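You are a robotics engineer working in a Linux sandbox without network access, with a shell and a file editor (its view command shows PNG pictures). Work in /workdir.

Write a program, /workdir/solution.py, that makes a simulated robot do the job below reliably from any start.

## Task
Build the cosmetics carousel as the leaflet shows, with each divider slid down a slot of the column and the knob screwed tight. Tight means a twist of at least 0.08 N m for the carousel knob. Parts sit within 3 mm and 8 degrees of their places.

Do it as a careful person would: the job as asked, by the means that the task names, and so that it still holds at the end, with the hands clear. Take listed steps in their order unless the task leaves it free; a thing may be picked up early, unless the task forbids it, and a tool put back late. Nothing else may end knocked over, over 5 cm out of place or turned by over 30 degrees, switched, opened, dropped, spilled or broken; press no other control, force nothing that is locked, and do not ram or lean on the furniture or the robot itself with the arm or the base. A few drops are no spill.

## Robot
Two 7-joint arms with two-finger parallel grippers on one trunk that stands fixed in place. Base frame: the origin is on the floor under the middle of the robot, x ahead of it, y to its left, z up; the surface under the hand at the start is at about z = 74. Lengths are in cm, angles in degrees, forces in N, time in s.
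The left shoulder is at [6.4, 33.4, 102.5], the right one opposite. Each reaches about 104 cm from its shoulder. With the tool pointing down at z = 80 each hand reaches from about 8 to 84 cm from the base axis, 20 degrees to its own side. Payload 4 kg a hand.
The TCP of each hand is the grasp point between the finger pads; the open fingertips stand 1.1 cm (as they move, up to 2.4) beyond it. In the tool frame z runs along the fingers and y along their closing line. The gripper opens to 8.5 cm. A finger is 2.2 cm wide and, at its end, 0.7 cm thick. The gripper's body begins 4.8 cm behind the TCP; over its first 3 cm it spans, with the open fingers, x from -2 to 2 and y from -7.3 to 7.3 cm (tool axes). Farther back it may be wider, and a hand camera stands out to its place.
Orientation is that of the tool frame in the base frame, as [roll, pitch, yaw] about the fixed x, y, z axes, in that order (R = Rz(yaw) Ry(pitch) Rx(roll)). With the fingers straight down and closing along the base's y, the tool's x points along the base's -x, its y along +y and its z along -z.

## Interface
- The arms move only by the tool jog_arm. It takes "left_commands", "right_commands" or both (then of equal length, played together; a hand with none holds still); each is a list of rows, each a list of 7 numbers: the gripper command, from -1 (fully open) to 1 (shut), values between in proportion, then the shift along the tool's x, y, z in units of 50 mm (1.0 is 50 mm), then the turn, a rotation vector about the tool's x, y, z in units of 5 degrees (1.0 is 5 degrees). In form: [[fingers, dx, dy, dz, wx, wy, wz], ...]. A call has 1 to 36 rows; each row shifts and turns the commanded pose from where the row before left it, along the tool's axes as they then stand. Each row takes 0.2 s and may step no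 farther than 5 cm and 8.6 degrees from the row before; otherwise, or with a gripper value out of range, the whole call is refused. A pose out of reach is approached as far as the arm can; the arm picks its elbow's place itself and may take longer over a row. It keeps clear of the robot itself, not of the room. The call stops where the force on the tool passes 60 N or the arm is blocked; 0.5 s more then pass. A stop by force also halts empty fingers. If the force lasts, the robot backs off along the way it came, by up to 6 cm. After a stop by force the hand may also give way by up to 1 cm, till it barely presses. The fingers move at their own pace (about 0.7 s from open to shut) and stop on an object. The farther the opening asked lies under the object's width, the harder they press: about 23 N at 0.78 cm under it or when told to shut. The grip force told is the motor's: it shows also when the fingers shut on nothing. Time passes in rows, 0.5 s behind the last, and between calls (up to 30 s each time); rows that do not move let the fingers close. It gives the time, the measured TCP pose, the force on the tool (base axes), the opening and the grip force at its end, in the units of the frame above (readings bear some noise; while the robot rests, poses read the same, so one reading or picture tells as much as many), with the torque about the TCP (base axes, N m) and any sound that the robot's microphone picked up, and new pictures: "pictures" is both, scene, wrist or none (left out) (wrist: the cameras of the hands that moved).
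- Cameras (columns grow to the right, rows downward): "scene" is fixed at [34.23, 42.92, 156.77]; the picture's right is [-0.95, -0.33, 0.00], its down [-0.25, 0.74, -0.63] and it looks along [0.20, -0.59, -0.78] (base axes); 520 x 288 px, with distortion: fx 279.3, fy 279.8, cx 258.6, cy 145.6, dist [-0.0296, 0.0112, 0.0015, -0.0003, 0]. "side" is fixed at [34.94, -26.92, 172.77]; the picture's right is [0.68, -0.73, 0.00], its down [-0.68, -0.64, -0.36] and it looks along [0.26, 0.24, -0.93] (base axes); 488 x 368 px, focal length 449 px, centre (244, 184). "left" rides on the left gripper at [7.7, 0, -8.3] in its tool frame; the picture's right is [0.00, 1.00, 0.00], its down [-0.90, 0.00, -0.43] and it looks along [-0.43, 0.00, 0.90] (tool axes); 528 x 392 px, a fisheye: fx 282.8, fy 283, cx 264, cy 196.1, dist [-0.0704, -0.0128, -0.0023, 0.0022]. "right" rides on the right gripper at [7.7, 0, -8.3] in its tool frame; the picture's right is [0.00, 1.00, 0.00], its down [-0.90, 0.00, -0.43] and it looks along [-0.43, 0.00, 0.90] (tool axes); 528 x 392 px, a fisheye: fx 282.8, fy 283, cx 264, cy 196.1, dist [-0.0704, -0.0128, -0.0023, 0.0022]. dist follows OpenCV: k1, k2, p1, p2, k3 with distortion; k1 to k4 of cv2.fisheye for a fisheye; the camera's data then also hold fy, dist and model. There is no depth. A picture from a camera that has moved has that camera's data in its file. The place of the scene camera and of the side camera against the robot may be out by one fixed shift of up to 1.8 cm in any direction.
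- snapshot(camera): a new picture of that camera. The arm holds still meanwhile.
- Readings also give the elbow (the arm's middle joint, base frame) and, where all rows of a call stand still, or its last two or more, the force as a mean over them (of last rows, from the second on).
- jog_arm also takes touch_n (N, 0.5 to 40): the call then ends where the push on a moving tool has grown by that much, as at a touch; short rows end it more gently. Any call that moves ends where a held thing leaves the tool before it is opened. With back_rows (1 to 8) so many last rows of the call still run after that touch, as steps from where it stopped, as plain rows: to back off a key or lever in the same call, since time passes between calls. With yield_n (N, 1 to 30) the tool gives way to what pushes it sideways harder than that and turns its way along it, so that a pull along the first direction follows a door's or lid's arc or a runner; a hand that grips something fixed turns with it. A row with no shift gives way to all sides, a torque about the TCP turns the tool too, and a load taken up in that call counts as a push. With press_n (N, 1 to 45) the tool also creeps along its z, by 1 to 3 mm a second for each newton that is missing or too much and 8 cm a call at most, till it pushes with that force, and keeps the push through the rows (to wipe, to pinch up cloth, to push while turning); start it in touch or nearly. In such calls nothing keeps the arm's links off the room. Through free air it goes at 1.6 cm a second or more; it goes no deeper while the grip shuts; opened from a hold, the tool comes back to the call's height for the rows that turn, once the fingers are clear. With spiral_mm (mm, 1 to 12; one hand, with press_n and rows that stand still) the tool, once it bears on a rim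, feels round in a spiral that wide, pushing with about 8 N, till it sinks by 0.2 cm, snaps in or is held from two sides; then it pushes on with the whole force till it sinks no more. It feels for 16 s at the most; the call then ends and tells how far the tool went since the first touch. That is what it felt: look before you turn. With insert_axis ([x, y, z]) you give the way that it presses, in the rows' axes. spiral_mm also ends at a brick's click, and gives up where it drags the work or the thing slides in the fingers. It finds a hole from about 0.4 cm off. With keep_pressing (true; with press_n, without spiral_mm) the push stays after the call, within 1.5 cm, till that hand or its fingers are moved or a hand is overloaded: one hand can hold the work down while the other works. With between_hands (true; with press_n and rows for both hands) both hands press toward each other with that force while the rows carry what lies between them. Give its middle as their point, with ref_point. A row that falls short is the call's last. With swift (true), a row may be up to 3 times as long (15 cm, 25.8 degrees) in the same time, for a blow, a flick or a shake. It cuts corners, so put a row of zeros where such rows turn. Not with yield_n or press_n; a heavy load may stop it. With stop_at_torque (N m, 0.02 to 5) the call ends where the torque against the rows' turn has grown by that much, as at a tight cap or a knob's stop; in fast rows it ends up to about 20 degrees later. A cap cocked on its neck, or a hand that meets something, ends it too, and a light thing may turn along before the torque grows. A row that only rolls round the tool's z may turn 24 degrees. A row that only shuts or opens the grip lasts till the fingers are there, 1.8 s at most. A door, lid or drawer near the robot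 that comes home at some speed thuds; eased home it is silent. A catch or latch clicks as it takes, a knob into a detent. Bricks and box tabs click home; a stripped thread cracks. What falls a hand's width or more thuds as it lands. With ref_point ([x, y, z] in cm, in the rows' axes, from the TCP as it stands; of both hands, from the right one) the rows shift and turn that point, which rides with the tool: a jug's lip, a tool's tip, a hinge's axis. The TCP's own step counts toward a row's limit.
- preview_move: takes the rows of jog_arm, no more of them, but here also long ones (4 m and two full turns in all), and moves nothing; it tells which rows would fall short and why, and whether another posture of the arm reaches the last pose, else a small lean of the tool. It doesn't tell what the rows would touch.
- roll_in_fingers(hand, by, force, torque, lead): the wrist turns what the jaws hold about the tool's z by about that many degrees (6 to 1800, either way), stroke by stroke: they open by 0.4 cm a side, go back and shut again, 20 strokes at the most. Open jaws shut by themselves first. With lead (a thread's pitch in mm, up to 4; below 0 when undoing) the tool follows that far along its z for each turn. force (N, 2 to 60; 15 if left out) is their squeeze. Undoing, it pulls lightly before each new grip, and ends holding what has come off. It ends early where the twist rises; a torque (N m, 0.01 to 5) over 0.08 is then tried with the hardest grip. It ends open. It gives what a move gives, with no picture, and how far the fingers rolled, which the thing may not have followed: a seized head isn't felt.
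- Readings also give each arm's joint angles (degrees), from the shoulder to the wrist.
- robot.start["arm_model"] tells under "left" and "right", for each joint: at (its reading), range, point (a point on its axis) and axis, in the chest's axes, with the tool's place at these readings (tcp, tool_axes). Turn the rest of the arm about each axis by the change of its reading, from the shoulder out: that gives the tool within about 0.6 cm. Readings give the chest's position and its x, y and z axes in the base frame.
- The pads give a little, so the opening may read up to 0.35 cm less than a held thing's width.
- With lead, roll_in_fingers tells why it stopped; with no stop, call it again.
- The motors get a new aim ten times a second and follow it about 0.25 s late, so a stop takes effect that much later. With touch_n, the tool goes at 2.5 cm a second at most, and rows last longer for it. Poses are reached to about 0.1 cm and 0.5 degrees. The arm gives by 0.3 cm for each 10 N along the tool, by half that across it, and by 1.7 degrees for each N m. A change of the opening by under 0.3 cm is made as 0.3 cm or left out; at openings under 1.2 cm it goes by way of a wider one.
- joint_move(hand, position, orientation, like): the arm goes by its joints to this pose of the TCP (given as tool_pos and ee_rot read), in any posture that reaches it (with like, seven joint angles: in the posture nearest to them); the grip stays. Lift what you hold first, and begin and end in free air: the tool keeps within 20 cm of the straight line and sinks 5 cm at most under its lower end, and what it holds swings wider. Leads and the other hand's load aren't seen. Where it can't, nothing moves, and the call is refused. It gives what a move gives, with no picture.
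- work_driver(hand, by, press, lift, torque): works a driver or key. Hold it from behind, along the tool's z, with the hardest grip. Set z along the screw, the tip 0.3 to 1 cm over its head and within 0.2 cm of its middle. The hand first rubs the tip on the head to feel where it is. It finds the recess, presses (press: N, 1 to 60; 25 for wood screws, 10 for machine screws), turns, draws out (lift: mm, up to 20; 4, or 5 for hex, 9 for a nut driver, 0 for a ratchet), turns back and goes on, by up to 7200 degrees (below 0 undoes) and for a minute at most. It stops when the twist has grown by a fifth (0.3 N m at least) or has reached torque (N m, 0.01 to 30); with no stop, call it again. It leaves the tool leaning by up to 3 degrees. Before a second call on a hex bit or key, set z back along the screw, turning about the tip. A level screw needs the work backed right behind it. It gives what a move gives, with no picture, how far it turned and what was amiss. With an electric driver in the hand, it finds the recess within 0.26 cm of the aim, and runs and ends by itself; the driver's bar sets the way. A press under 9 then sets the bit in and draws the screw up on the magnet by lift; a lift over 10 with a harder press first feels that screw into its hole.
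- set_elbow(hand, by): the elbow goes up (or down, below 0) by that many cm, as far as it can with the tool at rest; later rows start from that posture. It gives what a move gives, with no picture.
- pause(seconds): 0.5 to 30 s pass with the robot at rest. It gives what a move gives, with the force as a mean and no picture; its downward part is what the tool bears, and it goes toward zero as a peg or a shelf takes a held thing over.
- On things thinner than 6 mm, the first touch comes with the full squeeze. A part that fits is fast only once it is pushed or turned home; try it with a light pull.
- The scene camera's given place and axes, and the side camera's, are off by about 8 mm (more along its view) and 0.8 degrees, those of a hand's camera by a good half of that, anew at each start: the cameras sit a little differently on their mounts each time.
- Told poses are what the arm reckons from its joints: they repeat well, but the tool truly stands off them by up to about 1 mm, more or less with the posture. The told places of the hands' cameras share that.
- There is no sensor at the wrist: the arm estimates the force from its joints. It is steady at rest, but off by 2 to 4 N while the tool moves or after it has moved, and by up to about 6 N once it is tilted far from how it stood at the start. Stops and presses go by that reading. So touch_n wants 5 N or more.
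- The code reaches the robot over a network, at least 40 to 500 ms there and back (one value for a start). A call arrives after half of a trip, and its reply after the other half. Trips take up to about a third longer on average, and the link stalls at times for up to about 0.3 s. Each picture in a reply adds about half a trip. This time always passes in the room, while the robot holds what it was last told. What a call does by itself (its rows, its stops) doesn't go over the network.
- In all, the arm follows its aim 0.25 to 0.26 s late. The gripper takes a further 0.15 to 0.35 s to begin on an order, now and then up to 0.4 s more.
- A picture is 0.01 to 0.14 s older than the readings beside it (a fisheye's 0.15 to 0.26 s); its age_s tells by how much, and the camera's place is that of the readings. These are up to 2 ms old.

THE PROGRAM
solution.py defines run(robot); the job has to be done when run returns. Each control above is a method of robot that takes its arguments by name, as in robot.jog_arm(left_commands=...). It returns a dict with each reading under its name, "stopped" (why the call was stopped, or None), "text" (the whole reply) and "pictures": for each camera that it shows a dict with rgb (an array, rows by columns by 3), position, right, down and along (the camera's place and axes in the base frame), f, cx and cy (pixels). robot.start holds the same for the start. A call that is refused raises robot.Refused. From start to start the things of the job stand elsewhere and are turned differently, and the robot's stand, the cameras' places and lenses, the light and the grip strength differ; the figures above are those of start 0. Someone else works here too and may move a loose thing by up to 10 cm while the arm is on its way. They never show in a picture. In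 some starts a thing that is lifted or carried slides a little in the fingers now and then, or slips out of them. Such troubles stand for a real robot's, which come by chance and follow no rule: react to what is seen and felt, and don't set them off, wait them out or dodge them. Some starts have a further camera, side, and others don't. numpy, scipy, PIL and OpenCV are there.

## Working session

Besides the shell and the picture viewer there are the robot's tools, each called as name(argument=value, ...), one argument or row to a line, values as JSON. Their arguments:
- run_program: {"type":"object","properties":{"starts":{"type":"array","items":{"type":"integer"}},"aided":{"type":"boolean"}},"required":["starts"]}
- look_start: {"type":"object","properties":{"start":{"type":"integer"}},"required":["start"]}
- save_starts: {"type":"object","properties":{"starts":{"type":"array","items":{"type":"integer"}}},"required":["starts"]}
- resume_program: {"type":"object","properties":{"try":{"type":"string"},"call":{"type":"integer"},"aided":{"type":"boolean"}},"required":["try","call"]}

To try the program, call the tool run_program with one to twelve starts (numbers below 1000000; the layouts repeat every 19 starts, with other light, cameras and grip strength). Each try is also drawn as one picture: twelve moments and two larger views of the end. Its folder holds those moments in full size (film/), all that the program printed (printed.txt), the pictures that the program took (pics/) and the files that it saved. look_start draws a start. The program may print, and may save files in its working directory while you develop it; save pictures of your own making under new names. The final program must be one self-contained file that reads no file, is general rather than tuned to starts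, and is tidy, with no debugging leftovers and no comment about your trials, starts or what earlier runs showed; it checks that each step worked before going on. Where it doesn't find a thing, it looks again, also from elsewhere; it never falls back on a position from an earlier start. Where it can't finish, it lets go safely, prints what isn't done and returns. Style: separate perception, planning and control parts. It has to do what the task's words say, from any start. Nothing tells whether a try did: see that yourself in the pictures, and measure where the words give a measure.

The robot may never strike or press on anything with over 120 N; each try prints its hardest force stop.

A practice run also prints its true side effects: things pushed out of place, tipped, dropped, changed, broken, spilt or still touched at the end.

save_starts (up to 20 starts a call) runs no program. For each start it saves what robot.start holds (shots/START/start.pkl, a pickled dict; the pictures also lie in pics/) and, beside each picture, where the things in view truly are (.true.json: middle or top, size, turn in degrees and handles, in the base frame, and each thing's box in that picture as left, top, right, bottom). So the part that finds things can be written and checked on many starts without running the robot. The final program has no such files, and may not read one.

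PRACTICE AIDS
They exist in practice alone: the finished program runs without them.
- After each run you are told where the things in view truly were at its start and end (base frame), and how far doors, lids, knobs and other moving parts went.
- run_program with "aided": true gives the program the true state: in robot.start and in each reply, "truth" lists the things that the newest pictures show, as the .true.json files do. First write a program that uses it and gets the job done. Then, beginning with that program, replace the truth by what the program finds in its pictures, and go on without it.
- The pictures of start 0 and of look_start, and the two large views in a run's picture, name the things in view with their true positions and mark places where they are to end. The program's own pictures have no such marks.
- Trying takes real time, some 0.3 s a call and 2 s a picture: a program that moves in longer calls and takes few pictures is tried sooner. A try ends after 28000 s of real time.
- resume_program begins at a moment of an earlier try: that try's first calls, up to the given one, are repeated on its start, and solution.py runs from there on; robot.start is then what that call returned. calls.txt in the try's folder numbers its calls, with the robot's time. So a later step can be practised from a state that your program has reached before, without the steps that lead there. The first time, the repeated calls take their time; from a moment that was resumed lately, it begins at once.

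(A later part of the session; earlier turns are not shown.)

```bash
cd /workdir; cat src/00_head.py src/10_shapes.py src/12_models.py src/20_view.py
```

```text
"""Builds the cosmetics carousel: foot, bearing, large dish, column, four dividers, small dish,
washer and knob, in the leaflet's order.

Lengths are in cm, angles in degrees, poses are 4 x 4 matrices in the base frame. The file has
these parts: geometry, models, perception, planning, control, and the job itself.
"""
import collections
import contextlib
import copy
import functools
import itertools

import cv2
import numpy as np
from scipy import ndimage
from scipy.spatial.transform import Rotation

# ==================================================================================================
# Geometry
# ==================================================================================================

X, Y, UP = np.eye(3)
TOOL_DOWN = np.diag([1.0, -1.0, -1.0])


def pose(position=(0, 0, 0), rotation=None):
    matrix = np.eye(4)
    matrix[:3, 3] = position
    if rotation is not None:
        matrix[:3, :3] = rotation
    return matrix


def inverse(matrix):
    return pose(-matrix[:3, :3].T @ matrix[:3, 3], matrix[:3, :3].T)


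def apply(matrix, points):
    """Moves points by a pose; a stack of poses gives a stack of point sets."""
    if matrix.ndim == 2:
        return points @ matrix[:3, :3].T + matrix[:3, 3]
    return points @ matrix[:, :3, :3].transpose(0, 2, 1) + matrix[:, None, :3, 3]


def shifted(matrix, shift):
    result = matrix.copy()
    result[..., :3, 3] += shift
    return result


def raised(matrix, height):
    return shifted(matrix, height * UP)


def at_height(matrix, z):
    return raised(matrix, z - matrix[2, 3])


def turn(vector):
    """The rotation matrix of a rotation vector in degrees."""
    return cv2.Rodrigues(np.radians(np.asarray(vector, float)))[0]


def turn_vector(rotation):
    return Rotation.from_matrix(rotation).as_rotvec(degrees=True)


def spin(angle):
    return turn(angle * UP)


def unit(vector):
    return vector / np.maximum(np.linalg.norm(vector, axis=-1, keepdims=True), 1e-9)


def wrap(angle, period=360.0):
    return (angle + period / 2) % period - period / 2


def bearing_of(vector):
    """The compass direction of a vector's level part."""
    return np.degrees(np.arctan2(vector[..., 1], vector[..., 0]))


def heading(angle):
    return spin(angle)[:, 0]


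def angle_between(a, b):
    return float(np.degrees(np.arccos(np.clip(unit(a) @ unit(b), -1, 1))))


def turn_onto(a, b):
    """The shortest rotation that takes direction a to direction b."""
    axis = np.cross(a, b)
    if np.linalg.norm(axis) < 1e-9:
        axis = np.cross(a, [0.6, 0.8, 0.0]) + np.cross(a, UP)
    return turn(unit(axis) * angle_between(a, b))


def facing(azimuth, lean=0.0, roll=0.0):
    """Tool orientation: fingers down, the camera's side toward the azimuth. A lean above zero
    swings the fingers that way and so lifts the camera."""
    return spin(azimuth) @ turn([0, -lean, 0]) @ turn([roll, 0, 0]) @ TOOL_DOWN


def facing_angles(rotation):
    return Rotation.from_matrix(rotation @ TOOL_DOWN).as_euler("ZYX", degrees=True) * [1, -1, 1]


def level_gap(a, b):
    """The level distance between two poses."""
    return float(np.linalg.norm(a[:2, 3] - b[:2, 3]))


def grid(*axes):
    return np.stack(np.meshgrid(*axes, indexing="ij"), -1).reshape(-1, len(axes))


def spread(half, step):
    count = int(round(half / step))
    return np.arange(-count, count + 1) * step


def thinned(points, count):
    """At most so many of the rows, evenly spread."""
    return points[np.random.default_rng(0).permutation(len(points))[:count]]


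def along_line(a, b, spacing):
    """Points spread between a and b, clear of both ends."""
    a, b = np.asarray(a, float), np.asarray(b, float)
    count = max(1, int(round(np.linalg.norm(b - a) / spacing)))
    return a + (b - a) * ((np.arange(count) + 0.5) / count)[:, None]


# ==================================================================================================
# Models of the parts and of the hand
# ==================================================================================================


class Shape:
    """A solid that is made from flat outlines (the first is its rim, the others are holes)."""

    def __init__(self, outlines, colour, spacing, cell):
        self.outlines = [np.array(outline, float) for outline in outlines]
        self.colour, self.spacing, self.cell = colour, spacing, cell
        self.low = self.outlines[0].min(0) - 2.0
        size = np.ceil((self.outlines[0].max(0) + 2.0 - self.low) / cell).astype(int) + 1
        mask = np.zeros(size[::-1], np.uint8)
        for index, outline in enumerate(self.outlines):
            corners = np.round((outline - self.low) / cell * 16).astype(np.int32)
            cv2.fillPoly(mask, [corners], int(index == 0), shift=4)
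        outside, inside = (cv2.distanceTransform(m, cv2.DIST_L2, 5) for m in (1 - mask, mask))
        self.field = (outside - np.maximum(inside - 1, 0)) * cell

    def flat_distance(self, a, b):
        a, b = (a - self.low[0]) / self.cell, (b - self.low[1]) / self.cell
        rows, columns = self.field.shape
        i, j = np.clip(a, 0, columns - 1), np.clip(b, 0, rows - 1)
        beyond = np.hypot(a - i, b - j) * self.cell
        return self.field[(j + 0.5).astype(np.intp), (i + 0.5).astype(np.intp)] + beyond

    def sides(self):
        for outline in self.outlines:
            yield from zip(outline, np.roll(outline, -1, 0))


class Turned(Shape):
    """An outline of (radius, z), listed counter-clockwise, that is turned about z."""

    round = True

    def __init__(self, outline, colour, spacing, rings=None):
        super().__init__([[(r if r > 0 else -1, z) for r, z in outline]], colour, spacing, 0.025)
        self.outlines = [np.array(outline, float)]
        self.half = np.abs(self.outlines[0]).max(0)[[0, 0, 1]]
        self.radius = float(np.linalg.norm(self.outlines[0], axis=1).max())
        circles = [self.circle(r, z, spacing) for r, z in rings or outline if r > 0]
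        self.points = np.vstack(circles)
        self.tangents = unit(np.cross(UP, self.points))
        self.skin = np.vstack([self.circle(r, z, 1.5 * spacing) for a, b in self.sides()
                               for r, z in along_line(a, b, 1.5 * spacing) if r > 0])

    @staticmethod
    def circle(radius, z, spacing):
        angles = np.linspace(0, 2 * np.pi, max(16, int(2 * np.pi * radius / spacing)), False)
        return np.c_[radius * np.cos(angles), radius * np.sin(angles), np.full(len(angles), z)]

    def distance(self, points):
        return self.flat_distance(np.hypot(points[..., 0], points[..., 1]), points[..., 2])

    def edges(self, eye):
        """Points and directions of the rims, and of the outline as it is seen from the eye."""
        points, tangents = [self.points], [self.tangents]
        for (r0, z0), (r1, z1) in self.sides():
            if z1 - z0 < 0.15 or max(r0, r1) == 0:
                continue
            cosine = (r0 + (r1 - r0) / (z1 - z0) * (eye[2] - z0)) / (np.hypot(*eye[:2]) + 1e-9)
            for sign in (-1, 1) if abs(cosine) < 1 else ():
                angle = np.arctan2(eye[1], eye[0]) + sign * np.arccos(cosine)
                ends = [np.array([r * np.cos(angle), r * np.sin(angle), z])
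                        for r, z in ((r0, z0), (r1, z1))]
                points.append(along_line(*ends, min(self.spacing, 0.25)))
                tangents.append(np.tile(unit(ends[1] - ends[0]), (len(points[-1]), 1)))
        return np.vstack(points), np.vstack(tangents)


class Drawn(Shape):
    """Outlines in x and y that are drawn out along z. Short edges get denser points than long ones."""

    round = False

    def __init__(self, outlines, height, colour, spacing, cell=0.025):
        super().__init__(outlines, colour, spacing, cell)
        self.half = np.r_[np.abs(self.outlines[0]).max(0), height / 2]
        self.radius = float(np.linalg.norm(self.half))
        top = height / 2
        lines = np.array([((*a, z), (*b, z)) for a, b in self.sides() for z in (-top, top)]
                         + [((*a, -top), (*a, top)) for a in self.outlines[0]])
        lengths = np.linalg.norm(lines[:, 1] - lines[:, 0], axis=1)
        runs = [along_line(*line, step) for line, step in zip(lines, spacing * np.sqrt(lengths / lengths.max()))]
        self.points = np.vstack(runs)
        self.tangents = np.repeat(unit(lines[:, 1] - lines[:, 0]), [len(run) for run in runs], axis=0)
        cells = grid(*(along_line([-h], [h], 1.5 * spacing)[:, 0] for h in self.half))
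        ends = cells[(cells[:, 2] == cells[0, 2]) & (self.distance(cells) < 0), :2]
        walls = np.vstack([along_line(a, b, 1.5 * spacing) for a, b in self.sides()])
        self.skin = np.array([(*p, z) for p in walls for z in np.unique(cells[:, 2])]
                             + [(*p, z) for p in ends for z in (-top, top)])

    def distance(self, points):
        flat = self.flat_distance(points[..., 0], points[..., 1])
        return np.maximum(flat, np.abs(points[..., 2]) - self.half[2])

    def edges(self, eye):
        return self.points, self.tangents


class Plate(Drawn):
    """A drawn shape whose two corners at the low end of x are rounded."""

    def __init__(self, outline, height, corner, colour, spacing):
        self.corner = corner
        super().__init__([outline], height, colour, spacing)
        outward = self.outward(self.points)
        cut = outward[:, 0] * outward[:, 2] != 0
        self.points[cut] += corner * unit(outward[cut]) - outward[cut]
        bent = cut & (self.tangents[:, 1] == 0)
        self.tangents[bent] = np.cross(Y, unit(outward[bent]))

    def outward(self, points):
        """The way to points from the plate's core, which ends at the middles of its corners."""
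        x, _, z = self.half - self.corner
        return points - np.clip(points, (-x, -np.inf, -z), (np.inf, np.inf, z))

    def distance(self, points):
        return np.maximum(super().distance(points), np.linalg.norm(self.outward(points), axis=-1) - self.corner)


def dish(radius, height):
    low, high, floor, inner = -height / 2, height / 2, 0.4 - height / 2, radius - 0.33
    return Turned([(BORE, low), (radius, low), (radius, high - 0.04), (inner, high - 0.17), (inner, floor),
                   (BORE, floor)], "cream", 0.5)


def ring(radius, levels, colour, spacing):
    return Turned([(BORE, levels[0]), *((radius, z) for z in levels), (BORE, levels[-1])], colour, spacing)


def rectangle(length, width):
    return np.array([(-1, -1), (1, -1), (1, 1), (-1, 1)]) * (length / 2, width / 2)


def slotted_outline():
    slot = [(1.8, -1.8), (1.8, -0.28), (1.45, -0.28), (1.45, -0.55), (0.9, -0.55), (0.9, 0.55),
            (1.45, 0.55), (1.45, 0.28), (1.8, 0.28)]
    return [spin(angle)[:2, :2] @ corner for angle in (0, 90, 180, 270) for corner in slot]


BORE = 0.45
FOOT = Turned([(0, -7), (7, -7), (7, -5.7), (6.7, -5.4), (0.4, -5.4), (0.4, 6.8), (0.3, 7),
               (0, 7)], "dark", 0.5)
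BEARING = ring(2.62, (-0.45, -0.13, 0.17, 0.45), "steel", 0.25)
LARGE_DISH = dish(8.52, 2.2)
COLUMN = Drawn([slotted_outline(), Turned.circle(BORE, 0, 0.2)[:, :2]], 9.0, "cream", 0.4)
DIVIDER = Plate([(-3.4, -0.2), (3.05, -0.2), (3.05, -0.45), (3.38, -0.45), (3.38, 0.45), (3.05, 0.45),
                 (3.05, 0.2), (-3.4, 0.2)], 8.8, 0.56, "pink", 0.4)
SMALL_DISH = dish(5.22, 1.5)
WASHER = ring(1.39, (-0.2, 0.2), "dark", 0.2)
KNOB = Turned([(BORE, -1.5), (0.9, -1.5), (0.9, -0.1), (1.4, 0.22), (1.4, 1.2), (1.1, 1.5),
               (0, 1.5), (0, 0), (BORE, 0)], "gold", 0.15)
ROD_TIP = Turned([(0, -1.5), (0.4, -1.5), (0.4, 1.32), (0.3, 1.5), (0, 1.5)], "steel", 0.1,
                 rings=[(0.4, 0.22), (0.4, 1.32), (0.3, 1.5)])
BOARD = Drawn([rectangle(27, 78)], 0.9, "wood", 0.9, 0.1)
HOLDER = Drawn([rectangle(5.4, 2.4), rectangle(5.2, 0.6)], 1.9, "wood", 1.0)
LEAFLET = Drawn([[(-9.65, -13.25), (9.65, -13.25), (0, 13.25)]], 41.5, "paper", 1.2, 0.1)
DIVIDERS = [f"divider {number}" for number in (1, 2, 3, 4)]
# The parts in the leaflet's order, each with the height of its middle over the table once it is built in.
PARTS = {"foot": (FOOT, 7.0), "bearing": (BEARING, 2.05), "large dish": (LARGE_DISH, 3.6),
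         "column": (COLUMN, 7.4), **dict.fromkeys(DIVIDERS, (DIVIDER, 7.3)),
         "small dish": (SMALL_DISH, 12.65), "washer": (WASHER, 12.5), "knob": (KNOB, 14.25)}
GUIDES = ("foot", "large dish", "column", "small dish")
FLOORS = {"foot": 1.6, "large dish": 2.9, "small dish": 12.3}
SLOT_RADIUS = 4.4
SPINS = np.array([pose(rotation=spin(angle)) for angle in range(0, 360, 15)])

OPEN = 8.5
PADS = 1.2 * UP
TOOL_LENGTH = 31.0
# Straight stretches of one open finger's outline, as pairs of ends in the tool frame.
FINGER_OUTLINE = np.array([
    (1.042, -4.942, 0.768, 1.018, -4.393, 0.791), (0.704, -4.263, 1.040, -0.904, -4.264, 0.992),
    (-1.061, -4.263, 0.853, -1.076, -4.262, -2.137), (0.728, -5.553, -1.906, 0.704, -5.563, 0.149),
    (0.775, -6.628, -3.453, 0.749, -6.097, -3.237), (1.223, -7.058, -6.261, 1.219, -7.306, -4.375),
    (1.698, -3.130, -4.749, 1.724, -2.271, -5.757), (1.747, -3.354, -6.272, 1.722, -3.903, -5.632),
    (1.069, -1.130, -4.932, 1.039, -0.643, -4.940), (1.057, -0.408, -5.034, 1.045, -0.017, -5.126),
    (-1.024, -6.109, -4.077, -1.142, -6.019, -5.302), (1.236, -7.106, -3.642, 1.238, -6.685, -3.526),
]).reshape(-1, 2, 3)


def finger_tip(width):
    """How far the finger tips stand beyond the TCP at an opening."""
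    return float(np.sqrt(5.706 ** 2 - (width / 2 - 0.5) ** 2) - 3.25)


def block(x, y, z):
    """A box, as a pose and half sizes, from its ranges along the three axes."""
    ranges = np.array([x, y, z], float)
    return pose(ranges.mean(1)), np.abs(ranges[:, 1] - ranges[:, 0]) / 2


def link(a, b, half_x):
    """The box of a finger link between two pivots in the tool's y and z."""
    way = b - a
    frame = pose([0, *(a + b) / 2], turn([bearing_of(way), 0, 0]))
    return frame, np.array([half_x, np.linalg.norm(way) / 2 + 0.45, 0.58])


def gripper_boxes(width):
    """The boxes of the fingers and the palm at an opening; pads and finger backs come first."""
    tip, gap = finger_tip(width), width / 2
    swing = 0.58 - np.arcsin((gap - 0.55) / 5.76)
    ends, links = [], []
    for side in (np.array([1, 1]), np.array([-1, 1])):
        knuckle, heel = side * (gap + 0.77, tip - 4.45), side * (gap + 2.57, tip - 5.1)
        crank = side * (3.06 + 3.17 * np.cos(swing), 3.17 * np.sin(swing) - 8.36)
        ends += [block((-1.1, 1.1), side[0] * np.array([gap, gap + 0.72]), (tip - 3.75, tip)),
                 block((-0.8, 0.8), side[0] * np.array([gap + 0.7, gap + 1.35]), (tip - 4.4, tip - 0.75))]
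        links += [link(side * (1.32, -7.76), knuckle, 1.8), link(knuckle, heel, 0.9),
                  link(crank, heel, 1.35), link(side * (3.06, -8.36), crank, 1.35)]
    return ends + links + [block((-2, 2), (-2.5, 2.5), (-7.8, -4.8))]


def box_skin(box, spacing):
    frame, half = box
    cells = grid(*(np.linspace(-h, h, int(np.ceil(2 * h / spacing)) + 1) for h in half))
< truncated lines 357-365 >
..., -10)),
              block((4, 8.3), (-4.7, 4.7), (-21, -13.5))]
    fingers = np.vstack([box_skin(box, 0.6) for box in boxes[:4]])
    body = np.vstack([box_skin(box, 1.3) for box in boxes[4:]]
                     + [Turned.circle(3.9, z, 1.2) for z in (-10, -11.3, -12.6)]
                     + [Turned.circle(5.0, z, 2.0) for z in np.arange(-36.0, -13.0, 2.0)])
    return np.vstack([fingers, body]), np.r_[np.full(len(fingers), 0.1), 0.3 - 0.04 * body[:, 2]]


# ==================================================================================================
# Perception: pictures, and fitting models to their edges
# ==================================================================================================


IMAGE_CIRCLE = 272
EDGE_SCALE = 6.0
CHANCE = 0.22
TABLE_GUESS = 74.0
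# The usual ranges of redness, yellowness and lightness of each surface.
COLOURS = {
    "table": ((-0.03, 0.03), (-0.06, 0.06), (-0.9, 0.4)),
    "paper": ((0.01, 0.04), (0.035, 0.1), (-0.4, 0.3)),
    "steel": ((0.035, 0.1), (-0.01, 0.1), (-0.8, 0.15)),
    "dark": ((0.0, 0.08), (-0.05, 0.12), (-3.0, -0.5)),
    "cream": ((-0.03, 0.03), (0.14, 0.33), (-1.2, 0.6)),
    "wood": ((0.045, 0.1), (0.33, 0.55), (-1.4, 0.1)),
    "gold": ((-0.4, 0.04), (0.62, 2.0), (-1.8, 0.3)),
    "pink": ((0.25, 0.7), (-0.1, 0.25), (-2.0, 0.1)),
    "blue": ((-1.2, -0.15), (-0.8, -0.12), (-2.0, 0.1)),
}
COLOUR_NOISE = (0.02, 0.035, 0.15)


def lookup(image, pixels):
    """Bilinear samples of an image at pixel places of any shape; zero outside of it."""
    flat = pixels.reshape(-1, 2).astype(np.float32)
    width = 1024 if len(flat) > 1024 else max(len(flat), 1)
    padded = np.zeros((max(1, -(-len(flat) // width)) * width, 2), np.float32)
    padded[:len(flat)] = flat
    values = cv2.remap(image, padded.reshape(-1, width, 2), None, cv2.INTER_LINEAR)
    return values.reshape(len(padded), -1)[:len(flat)].reshape(pixels.shape[:-1] + image.shape[2:])


def told_pose(picture):
    axes = np.column_stack([picture[name] for name in ("right", "down", "along")])
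    left, _, right = np.linalg.svd(axes)
    return pose(picture["position"], left @ right)


class View:
    """A picture of a hand camera, with its lens, its mount, the tool's pose and the opening."""

    def __init__(self, picture, mount, tool, width, grey=None):
        self.rgb = np.asarray(picture["rgb"], np.uint8)
        self.camera, self.tool, self.grey = tool @ mount, tool, grey
        self.boxes, self.held, self.margin = gripper_boxes(width), None, 0.12
        self.focus = np.array([picture["f"], picture.get("fy", picture["f"])], float)
        self.centre = np.array([picture["cx"], picture["cy"]], float)
        self.size = np.array(self.rgb.shape[1::-1])
        self.dist = np.asarray(picture["dist"], float)
        self.cache = {}

    @property
    def eye(self):
        return self.camera[:3, 3]

    def in_tool_frame(self):
        """This view with the tool at the origin, for looking at what lies between the fingers."""
        other = copy.copy(self)
        other.camera, other.tool, other.margin = inverse(self.tool) @ self.camera, np.eye(4), -0.06
        return other

    def holding(self, held):
        """This view with a thing, given in the tool's frame, counted as part of the hand."""
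        other = copy.copy(self)
        other.held, other.cache = held, {key: value for key, value in self.cache.items() if key != "clear"}
        return other

    def project(self, points):
        """Pixel places of points, through the fisheye lens."""
        local = (points - self.eye) @ self.camera[:3, :3]
        radius = np.hypot(local[..., 0], local[..., 1]) + 1e-9
        angle = np.minimum(np.arctan2(radius, local[..., 2]), 1.4)
        k, s = self.dist, angle * angle
        scale = angle * (1 + s * (k[0] + s * (k[1] + s * (k[2] + s * k[3])))) / radius
        return local[..., :2] * scale[..., None] * self.focus + self.centre

    def in_frame(self, pixels, border=4):
        inside = np.all((pixels >= border) & (pixels <= self.size - 1 - border), -1)
        return inside & (np.linalg.norm(pixels - self.centre, axis=-1) < IMAGE_CIRCLE - border)

    def scale(self, point):
        """Pixels to the centimetre at a point."""
        return self.focus[0] / np.linalg.norm(point - self.eye)

    def clear(self):
        """A map that is 1 where the picture shows the room and not the hand or the lens's rim."""
        if "clear" not in self.cache:
            mask = self.in_frame(np.indices(self.size).T).astype(np.uint8).copy()
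            solids = [box_skin((frame, half + 0.12), 1.5) for frame, half in self.boxes]
            for points in solids + ([self.held.skin()] if self.held else []):
                corners = self.project(apply(self.tool, points))
                cv2.fillConvexPoly(mask, cv2.convexHull(corners.astype(np.int32)), 0)
            self.cache["clear"] = mask.astype(np.float32)
        return self.cache["clear"]

    def likeness(self, colour):
        """A map from 0 to 1 of how well each pixel has a colour. Glare may be any light colour."""
        if colour not in self.cache:
            smooth = cv2.GaussianBlur(self.rgb.astype(np.float32), (0, 0), 0.9)
            red, green, blue = np.log((smooth + 4) / self.grey.astype(np.float32)).transpose(2, 0, 1)
            hues = (red - green + 0.45 * (blue - green), green - blue, green)
            off = sum(np.square((hue - np.clip(hue, *limits)) / noise)
                      for hue, limits, noise in zip(hues, COLOURS[colour], COLOUR_NOISE))
            glare = 0.6 * (smooth[..., 1] > 244) * (COLOURS[colour][2][1] > 0.2)
            self.cache[colour] = np.maximum(1 / np.square(np.square(1 + off / 3)), glare).astype(np.float32)
        return self.cache[colour]

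    def behind_hand(self, points, extra=0.0):
        """Which of the points are hidden by the hand that carries the camera."""
        to_tool, margin = inverse(self.tool), self.margin + extra
        eye = apply(to_tool, self.eye)
        rays = apply(to_tool, points) - eye
        hidden = self.held.hides(rays + eye, eye, -margin) if self.held else np.zeros(len(points), bool)
        for frame, half in self.boxes:
            start = (eye - frame[:3, 3]) @ frame[:3, :3]
            way = rays @ frame[:3, :3] + 1e-9
            a, b = (-half - margin - start) / way, (half + margin - start) / way
            enter, leave = np.minimum(a, b).max(1), np.maximum(a, b).min(1)
            hidden |= (enter < leave) & (enter < 1) & (leave > 0)
        return hidden

    def tones(self):
        """The picture, smoothed a little, on a scale that evens out light and shade."""
        if "tones" not in self.cache:
            smooth = cv2.GaussianBlur(self.rgb.astype(np.float32), (0, 0), 0.7)
            self.cache["tones"] = np.sqrt(smooth + 8) * 16
        return self.cache["tones"]

    def grain(self, blur):
        """Two maps, the cosine and sine of twice the edge direction, weighted by edge strength."""
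        if blur not in self.cache:
            if blur:
                self.cache[blur] = cv2.GaussianBlur(self.grain(0), (0, 0), blur) * np.hypot(1, blur * 0.7)
            else:
                gx, gy = (cv2.Scharr(self.tones(), -1, *d, scale=1 / 32) for d in ((1, 0), (0, 1)))
                xx, yy, xy = ((a * b).sum(2) for a, b in ((gx, gx), (gy, gy), (gx, gy)))
                self.cache[0] = np.dstack([xx - yy, 2 * xy]) / (xx + yy + EDGE_SCALE ** 2)[..., None]
        return self.cache[blur]

    def edge_marks(self, points, tangents):
        """Pixel places and unit normals of edge points."""
        pixels = self.project(points)
        way = unit(self.project(points + 0.02 * tangents) - pixels)
        return pixels, np.stack([-way[..., 1], way[..., 0]], -1)

    def backing(self, places, points, tangents, blur):
        """For each of a stack of poses: the sum, over a shape's edge points, of how well the
        picture has an edge there that runs that way, from -1 to 1."""
        pixels, normals = self.edge_marks(apply(places, points), tangents @ places[:, :3, :3].transpose(0, 2, 1))
        grain, x, y = lookup(self.grain(blur), pixels), normals[..., 0], normals[..., 1]
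        return (grain[..., 0] * (x * x - y * y) + grain[..., 1] * 2 * x * y).sum(1)

    def find_edges(self, pixels, normals, reach, rising=False):
        """The three strongest edges across each mark: their offsets along the normal and their
        strengths. With rising, only steps from dark to bright count."""
        steps = np.arange(-reach - 1.5, reach + 1.6, 0.5)
        sideways = np.stack([normals[:, 1], -normals[:, 0]], -1)[:, None]
        line = pixels[:, None] + steps[:, None] * normals[:, None]
        profile = sum(lookup(self.tones(), line + k * sideways) for k in (-1, 0, 1)) / 3
        slope = profile[:, 2:] - profile[:, :-2]
        strength = np.maximum(slope.sum(2), 0) / 3 ** 0.5 if rising else np.linalg.norm(slope, axis=2)
        strength = ndimage.gaussian_filter1d(strength, 0.8, axis=1, mode="nearest")
        before, middle, after = strength[:, :-2], strength[:, 1:-1], strength[:, 2:]
        peaks = np.where((middle > before) & (middle >= after), middle, 0)
        fine = 0.25 * (before - after) / np.minimum(before - 2 * middle + after, -1e-6)
        best = np.argsort(-peaks, axis=1)[:, :3]
        offsets = np.take_along_axis(steps[2:-2] + np.clip(fine, -0.5, 0.5), best, 1)
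        return offsets, np.take_along_axis(peaks, best, 1)


class Thing:
    """A shape at a pose."""

    def __init__(self, name, shape, place):
        self.name, self.shape, self.pose = name, shape, place

    @property
    def position(self):
        return self.pose[:3, 3]

    @property
    def axis(self):
        return self.pose[:3, 2]

    def moved(self, place):
        return Thing(self.name, self.shape, place)

    def distance(self, points):
        return self.shape.distance((points - self.position) @ self.pose[:3, :3])

    def skin(self):
        return apply(self.pose, self.shape.skin)

    def hides(self, points, eye, depth=0.03):
        """Which of the points lie behind this thing, seen from the eye."""
        rays = unit(eye - points)
        towards = self.position - points
        middle = (towards * rays).sum(1)
        half = np.sqrt(np.maximum((self.shape.radius - min(depth, 0)) ** 2 - (towards ** 2).sum(1) + middle ** 2, 0))
        first = np.maximum(middle - half, 0.06)
        last = np.minimum(middle + half, np.linalg.norm(eye - points, axis=1))
        near = np.flatnonzero((half > 0) & (last > first))
        steps = np.linspace(0, 1, int(np.clip(self.shape.radius * 8, 20, 64))) ** 1.5
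        lengths = first[near, None] + (last - first)[near, None] * steps
        hidden = np.zeros(len(points), bool)
        probes = points[near, None] + lengths[..., None] * rays[near, None]
        hidden[near] = self.distance(probes).min(1) < -depth
        return hidden

    def in_sight(self, view, points, others):
        """Indices of those of this thing's points that the view shows."""
        seen = np.flatnonzero(view.in_frame(view.project(points)) & ~view.behind_hand(points))
        for thing in (self, *others):
            seen = seen[~thing.hides(points[seen], view.eye, 0.03 if thing is self else 0.0)]
        return seen

    def visible_edges(self, view, others=(), most=None):
        """Edge points and directions, in this thing's frame, that the view shows."""
        points, tangents = self.shape.edges(apply(inverse(self.pose), view.eye))
        some = thinned(np.arange(len(points)), most)
        seen = some[self.in_sight(view, apply(self.pose, points[some]), others)]
        return points[seen], tangents[seen]


def nudged(place, step):
    """A pose moved by step: a shift, then a rotation vector about the pose's own origin."""
    return pose(place[:3, 3] + step[:3], turn(step[3:]) @ place[:3, :3])


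class Marks:
    """Model edge points, and the picture edges that were found across them."""

    def __init__(self, view, place, points, tangents, reach, rising=False):
        self.view, self.points = view, points
        self.pixels, self.normals = view.edge_marks(apply(place, points), tangents @ place[:3, :3].T)
        self.offsets, strengths = view.find_edges(self.pixels, self.normals, reach, rising)
        self.trust = strengths ** 2 / (strengths ** 2 + EDGE_SCALE ** 2)
        self.trust[strengths < 0.3 * EDGE_SCALE] = 0

    def across(self, place):
        moved = self.view.project(apply(place, self.points)) - self.pixels
        return (moved * self.normals).sum(-1)

    def slopes(self, place):
        """How the marks move across their edges with each part of a nudge."""
        steps = np.stack([nudged(place, step) for step in np.eye(6) * 0.01])
        return ((self.across(steps) - self.across(place)) / 0.01).T

    def misses(self, place, width):
        """For each mark the way to its likeliest edge, in pixels, and a weight from 0 to 1."""
        gaps = self.offsets - self.across(place)[:, None]
        weights = self.trust / (1 + (gaps / width) ** 2) ** 2
        best = weights.argmax(1)[:, None]
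        return np.take_along_axis(gaps, best, 1)[:, 0], np.take_along_axis(weights, best, 1)[:, 0]


def settle(marks, place, prior, doubt, widths):
    """Robust Gauss-Newton steps that pull a pose onto its marks. It stays near the prior pose as
    doubt says: the spread of each part of a nudge, or the likely nudges as columns."""
    slopes = np.vstack([mark.slopes(place) for mark in marks])
    modes = np.diag(doubt) if np.ndim(doubt) == 1 else doubt
    stiffness = np.linalg.inv(modes @ modes.T)
    for width in widths:
        gaps, weights = np.hstack([mark.misses(place, width) for mark in marks])
        drift = np.r_[place[:3, 3] - prior[:3, 3], turn_vector(place[:3, :3] @ prior[:3, :3].T)]
        weighted = slopes.T * weights
        step = np.linalg.solve(weighted @ slopes + stiffness, weighted @ gaps - stiffness @ drift)
        place = nudged(place, step)
    return place


def fit(thing, views, doubt, others=(), reach=4, prior=None):
    """Refines a thing's pose on the edges of the views. Returns the moved thing and its support:
    how much of its edges the pictures bear out beyond chance, about 0.5 for a clear sight."""
    prior = thing.pose if prior is None else prior
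    for span, widths in ((reach, (reach, reach * 0.7, reach * 0.5, 1.5)), (2.5, (1.5, 1.0, 0.8, 0.8))):
        edges = [(view, *thing.visible_edges(view, others)) for view in views]
        marks = [Marks(view, thing.pose, p, t, span) for view, p, t in edges if len(p) >= 8]
        if not marks:
            return thing, 0.0
        thing = thing.moved(settle(marks, thing.pose, prior, doubt, widths))
    weights = np.hstack([mark.misses(thing.pose, 1.5)[1] for mark in marks])
    usual = 0.25 * len(thing.shape.points) * len(marks)
    return thing, float(2 * np.sum(weights - CHANCE) / (len(weights) + usual))
```

```bash
cd /workdir; sed -n 95,114p src/12_models.py; cat src/22_camera.py src/24_search.py
```

```text
def box_skin(box, spacing):
    frame, half = box
    cells = grid(*(np.linspace(-h, h, int(np.ceil(2 * h / spacing)) + 1) for h in half))
    return apply(frame, cells[np.any(np.abs(cells) > half - 1e-6, axis=1)])


@functools.lru_cache(maxsize=None)
def hand_skin(width):
    """Points all over the hand, its camera and the wrist, and the room that each is to keep."""
    boxes = gripper_boxes(width)
    boxes += [block((-3.2, 3.2), (-3.8, 3.8), (-10, -7.8)), block((-5.5, -3), (-1.7, 1.7), (-12, -8)),
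              block((6.2, 10), (-1.7, 1.7), (-11.6, -7.8)), block((3, 7), (-1.2, 1.2), (-12, -10)),
              block((4, 8.3), (-4.7, 4.7), (-21, -13.5))]
    fingers = np.vstack([box_skin(box, 0.6) for box in boxes[:4]])
    body = np.vstack([box_skin(box, 1.3) for box in boxes[4:]]
                     + [Turned.circle(3.9, z, 1.2) for z in (-10, -11.3, -12.6)]
                     + [Turned.circle(5.0, z, 2.0) for z in np.arange(-36.0, -13.0, 2.0)])
    return np.vstack([fingers, body]), np.r_[np.full(len(fingers), 0.1), 0.3 - 0.04 * body[:, 2]]


class Camera:
    """A hand camera. Where it truly sits on the hand is found from the open fingers' outline, and
    its colour cast from the bare table. A shot is a picture with the tool's pose."""

    def __init__(self, picture, tool):
        self.told_mount = inverse(tool) @ told_pose(picture)
        self.mount, self.grey, self.first_shot = self.told_mount, None, (picture, tool)

    def view(self, picture, tool, width=OPEN):
        return View(picture, self.mount, tool, width, self.grey)

    def foresee(self, tool, width):
        """A stand-in for the view from a tool pose; only its geometry is of use."""
        return self.view(self.first_shot[0], tool, width)

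    def find_mount(self, shots):
        views = [View(picture, self.told_mount, np.eye(4), OPEN) for picture, _ in shots]
        eye = pose(views[0].eye)
        ends = np.concatenate([FINGER_OUTLINE[:, ::-1], FINGER_OUTLINE * [1, -1, 1]])
        points = np.linspace(ends[:, 0], ends[:, 1], 8).reshape(-1, 3) - eye[:3, 3]
        tangents = np.tile(unit(ends[:, 1] - ends[:, 0]), (8, 1))
        shifts = grid(spread(1.2, 0.15), spread(1.2, 0.15), spread(1.2, 0.3)) + eye[:3, 3]
        pixels, normals = views[0].edge_marks(points[48:144] + shifts[:, None], tangents[48:144])
        steps = sum(np.tanh((lookup(view.tones(), pixels + 3 * normals)
                             - lookup(view.tones(), pixels - 3 * normals)).mean(2) / 30) for view in views)
        place = pose(shifts[steps.mean(1).argmax()])
        for reach, widths in ((8, (8, 6, 4)), (6, (4, 3, 3)), (4, (3, 2, 1.5)), (2.5, (1.0, 0.7, 0.5, 0.5))):
            marks = [Marks(view, place, points, tangents, reach, rising=True) for view in views]
            place = settle(marks, place, eye, [0.7] * 6, widths)
        self.mount = eye @ inverse(place) @ self.told_mount

    def find_grey(self, shots):
        """The commonest nearly colourless tone on the near part of the table."""
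        points, samples = grid(np.arange(28.0, 50), np.arange(-50.0, 50), [TABLE_GUESS]), []
        for view in (self.view(*shot) for shot in shots):
            pixels = view.project(points)
            samples.append(lookup(view.rgb, pixels[lookup(view.clear(), pixels) > 0.99]))
        samples = np.vstack(samples).astype(float) + 4
        tints = np.log(samples[:, [0, 2]] / samples[:, [1]])
        usable = (np.abs(tints).max(1) < 0.25) & (samples.min(1) > 70) & (samples.max(1) < 250)
        self.grey = np.median(samples[usable], 0) if usable.any() else np.full(3, 190.0)


# ==================================================================================================
# Perception: finding things
# ==================================================================================================

# The ways in which each shape may rest: a tilt about its x, and the headings to try with it.
RESTS = {
    FOOT: [(0, [0])],
    BEARING: [(0, [0])],
    WASHER: [(0, [0])],
    LARGE_DISH: [(0, [0])],
    SMALL_DISH: [(0, [0])],
    COLUMN: [(0, range(0, 90, 15)), (90, range(0, 180, 15))]
    + [(tilt, range(0, 360, 20)) for tilt in (25, 45, 65)],
    DIVIDER: [(0, range(0, 360, 15)), (90, range(0, 360, 15))],
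    KNOB: [(0, [0]), (180, [0]), (73, range(0, 360, 30)), (90, range(15, 360, 30))],
    BOARD: [(0, range(-24, 25, 4))],
    LEAFLET: [(90, range(-24, 25, 4))],
}
# Turns after which a shape looks nearly the same.
TWINS = {DIVIDER: [np.eye(4), pose(rotation=spin(180))]}
LIKELY, SURE = 0.15, 0.4
JITTER = np.vstack([np.zeros(6), np.random.default_rng(1).normal(size=(160, 6))])


@functools.lru_cache(maxsize=None)
def halo(shape, gap):
    """Points that hover about the gap off a shape's surface."""
    cloud = np.random.default_rng(2).uniform(-1, 1, (30000, 3)) * (shape.half + 1.5 * gap)
    return cloud[np.abs(shape.distance(cloud) - gap) < 0.35 * gap][:1000]


class Volume:
    """A block of space in cells, less what the scenery takes, and where each view shows them."""

    def __init__(self, views, low, high, cell, scenery=()):
        self.views, self.low, self.cell = views, np.asarray(low, float), cell
        axes = [np.arange(a, b, cell) for a, b in zip(low, high)]
        self.points = grid(*axes).reshape(*map(len, axes), 3)
        self.pixels = [view.project(self.points).astype(np.float32) for view in views]
        self.free = np.all([thing.distance(self.points) > 0 for thing in scenery], axis=0)

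    def tally(self, colour, explained=()):
        """For each cell: how many views show it in the colour, and how many show it at all."""
        coloured, shown = 0, 0
        for view, pixels in zip(self.views, self.pixels):
            mask = view.clear().copy()
            for thing in explained:
                cv2.fillConvexPoly(mask, cv2.convexHull(view.project(thing.skin()).astype(np.int32)), 0)
            both = lookup(np.dstack([mask * view.likeness(colour), mask]), pixels)
            coloured, shown = coloured + both[..., 0], shown + both[..., 1]
        return coloured, shown

    def match(self, share, offsets):
        """The mean share at offsets (level ones, and heights), for each place of the floor plan."""
        cells = np.round((offsets - [0, 0, self.low[2]]) / self.cell).astype(int)
        cells = cells[(cells[:, 2] >= 0) & (cells[:, 2] < share.shape[0])]
        total = np.zeros(share.shape[1:], np.float32)
        for x, y, z in cells:
            to, of = (tuple(slice(max(s * d, 0), max(n + min(s * d, 0), 0)) for d, n in zip((x, y), total.shape))
                      for s in (-1, 1))
            total[to] += share[z][of]
        return total / max(len(cells), 1)

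    def guesses(self, shape, levels, others, count):
        """The likeliest poses of a shape by colour alone, resting on one of the levels."""
        coloured, shown = self.tally(shape.colour, [o for o in others if o.shape.colour == shape.colour])
        share = np.ascontiguousarray((self.free * coloured / (shown + 1.0)).transpose(2, 0, 1))
        found = []
        for tilt, headings in RESTS[shape]:
            for angle, level in itertools.product(headings, levels):
                rotation = spin(angle) @ turn([tilt, 0, 0])
                skin = shape.skin @ rotation.T
                lift = (level - skin[:, 2].min()) * UP
                outer = halo(shape, 1.6) @ rotation.T
                outer = outer[outer[:, 2] < skin[:, 2].max()]
                top = self.points[0, 0, -1, 2]
                inner, outer = (thinned(p[(p[:, 2] < top) & (p[:, 2] >= level)], 120)
                                for p in (skin + lift, outer + lift))
                score = self.match(share, inner) - (1.2 if shape.radius < 15 else 0.6) * self.match(share, outer)
                peaks = np.argwhere((score == ndimage.maximum_filter(score, 5)) & (score > 0.3 * score.max()))
                found += [(score[i, j], tilt, pose(self.points[i, j, 0] * [1, 1, 0] + lift, rotation))
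                          for i, j in peaks if score[i, j] > 0.03]
        found.sort(key=lambda guess: -guess[0])
        kept = []
        for score, tilt, place in found:
            same = [p for t, p in kept if t == tilt]
            alike = [p for p in same if level_gap(p, place) < 2.5]
            if score > 0.4 * found[0][0] and len(same) < count and len(alike) < 3 and all(
                    np.linalg.norm(turn_vector(p[:3, :3].T @ place[:3, :3])) > 22 for p in alike):
                kept.append((tilt, place))
        return [place for _, place in kept]


def best_views(thing, views, others, count):
    """Those of the views that show a thing best."""
    points = thinned(thing.skin(), 60)
    worth = [lookup(view.clear(), view.project(points)).mean() ** 2 * view.scale(thing.position)
             * (1 - any(other.hides(thing.position[None], view.eye)[0] for other in others) * 0.7)
             for view in views]
    return [views[i] for i in np.argsort(worth)[::-1][:count] if worth[i] > 0.3 * max(worth)]


def scan(thing, views, doubt, others=()):
    """Moves a thing to the pose near by whose edges the views bear out best, from coarse to fine.
    Returns it with the mean evidence of its edges."""
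    edges = [(view, *thing.visible_edges(view, others, 260)) for view in views]
    place, way = thing.pose, max(doubt[:3])
    for size in (1.0, 0.6, 0.35, 0.2):
        steps = JITTER * doubt * size
        places = np.tile(place, (len(steps), 1, 1))
        places[:, :3, 3] += steps[:, :3]
        places[:, :3, :3] = Rotation.from_rotvec(steps[:, 3:], degrees=True).as_matrix() @ place[:3, :3]
        score = np.zeros(len(steps))
        for view, points, tangents in edges:
            blur = 2 ** int(np.clip(np.round(np.log2(0.45 * size * way * view.scale(thing.position))), 0, 3))
            score += view.backing(places, points, tangents, blur)
        place = places[score.argmax()]
    return thing.moved(place), score.max() / (sum(len(points) for _, points, _ in edges) + 100)


def tint(thing, views, others=()):
    """How much better a thing's colour fills its outline than the surroundings, up to 1."""
    inside, outside = [[0.0]], [[0.0]]
    for view in views:
        likeness = view.likeness(thing.shape.colour)
        points = thinned(thing.skin(), 200)
        inside.append(lookup(likeness, view.project(points[thing.in_sight(view, points, others)])))
        points = apply(thing.pose, halo(thing.shape, 0.5)[:300])
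        pixels = view.project(points)
        beside = ~thing.hides(points + 2 * thing.shape.radius * unit(points - view.eye), view.eye, -0.2)
        outside.append(lookup(likeness, pixels[beside & (lookup(view.clear(), pixels) > 0.5)]))
    return float(np.hstack(inside).mean() - 0.6 * np.hstack(outside).mean())


def rest_doubt(thing):
    """How far a guess by colour may be off."""
    if thing.shape in (BOARD, LEAFLET):
        return np.array([1.2, 1.2, 0.02, 0.02, 0.02, 2])
    slanted = 10 < angle_between(thing.axis, UP) < 80
    tilt = 9 if slanted else 4 if thing.shape in (LARGE_DISH, SMALL_DISH, KNOB) else 1
    return np.array([0.6, 0.6, 0.45, tilt, tilt, 12 if thing.shape is KNOB else 7])


def identify(name, shape, places, views, others):
    """Fits a shape from each of the guessed places; returns the best thing and its score."""
    rough = []
    for place in places:
        thing = Thing(name, shape, place)
        near = [other for other in others if other.distance(thing.position) < 12]
        chosen = best_views(thing, views, near, 4)
        rough.append((*scan(thing, chosen[:3], rest_doubt(thing), near), thing, chosen, near))
    best, best_score = None, 0.0
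    for thing, _, guess, chosen, near in sorted(rough, key=lambda entry: -entry[1])[:5]:
        for start, twin in itertools.product((thing, guess), TWINS.get(shape, [np.eye(4)])):
            found, support = fit(start.moved(start.pose @ twin), chosen, rest_doubt(guess), near, prior=guess.pose @ twin)
            score = support * np.sqrt(max(tint(found, chosen, near), 0))
            if score > best_score and all(o.distance(found.skin()).min() > -0.9 for o in near):
                best, best_score = found, score
    return best, best_score


def pursue(name, shape, places, views, others):
    """Like identify, but a doubtful find is tried again from poses round about it."""
    thing, score = identify(name, shape, places, views, others)
    if thing and score < SURE:
        steps = 2.4 * rest_doubt(thing)[0] * np.array([heading(angle) for angle in range(0, 360, 90)])
        second = identify(name, shape, [shifted(thing.pose, step) for step in steps], views, others)
        return max((thing, score), second, key=lambda find: find[1])
    return thing, score
```

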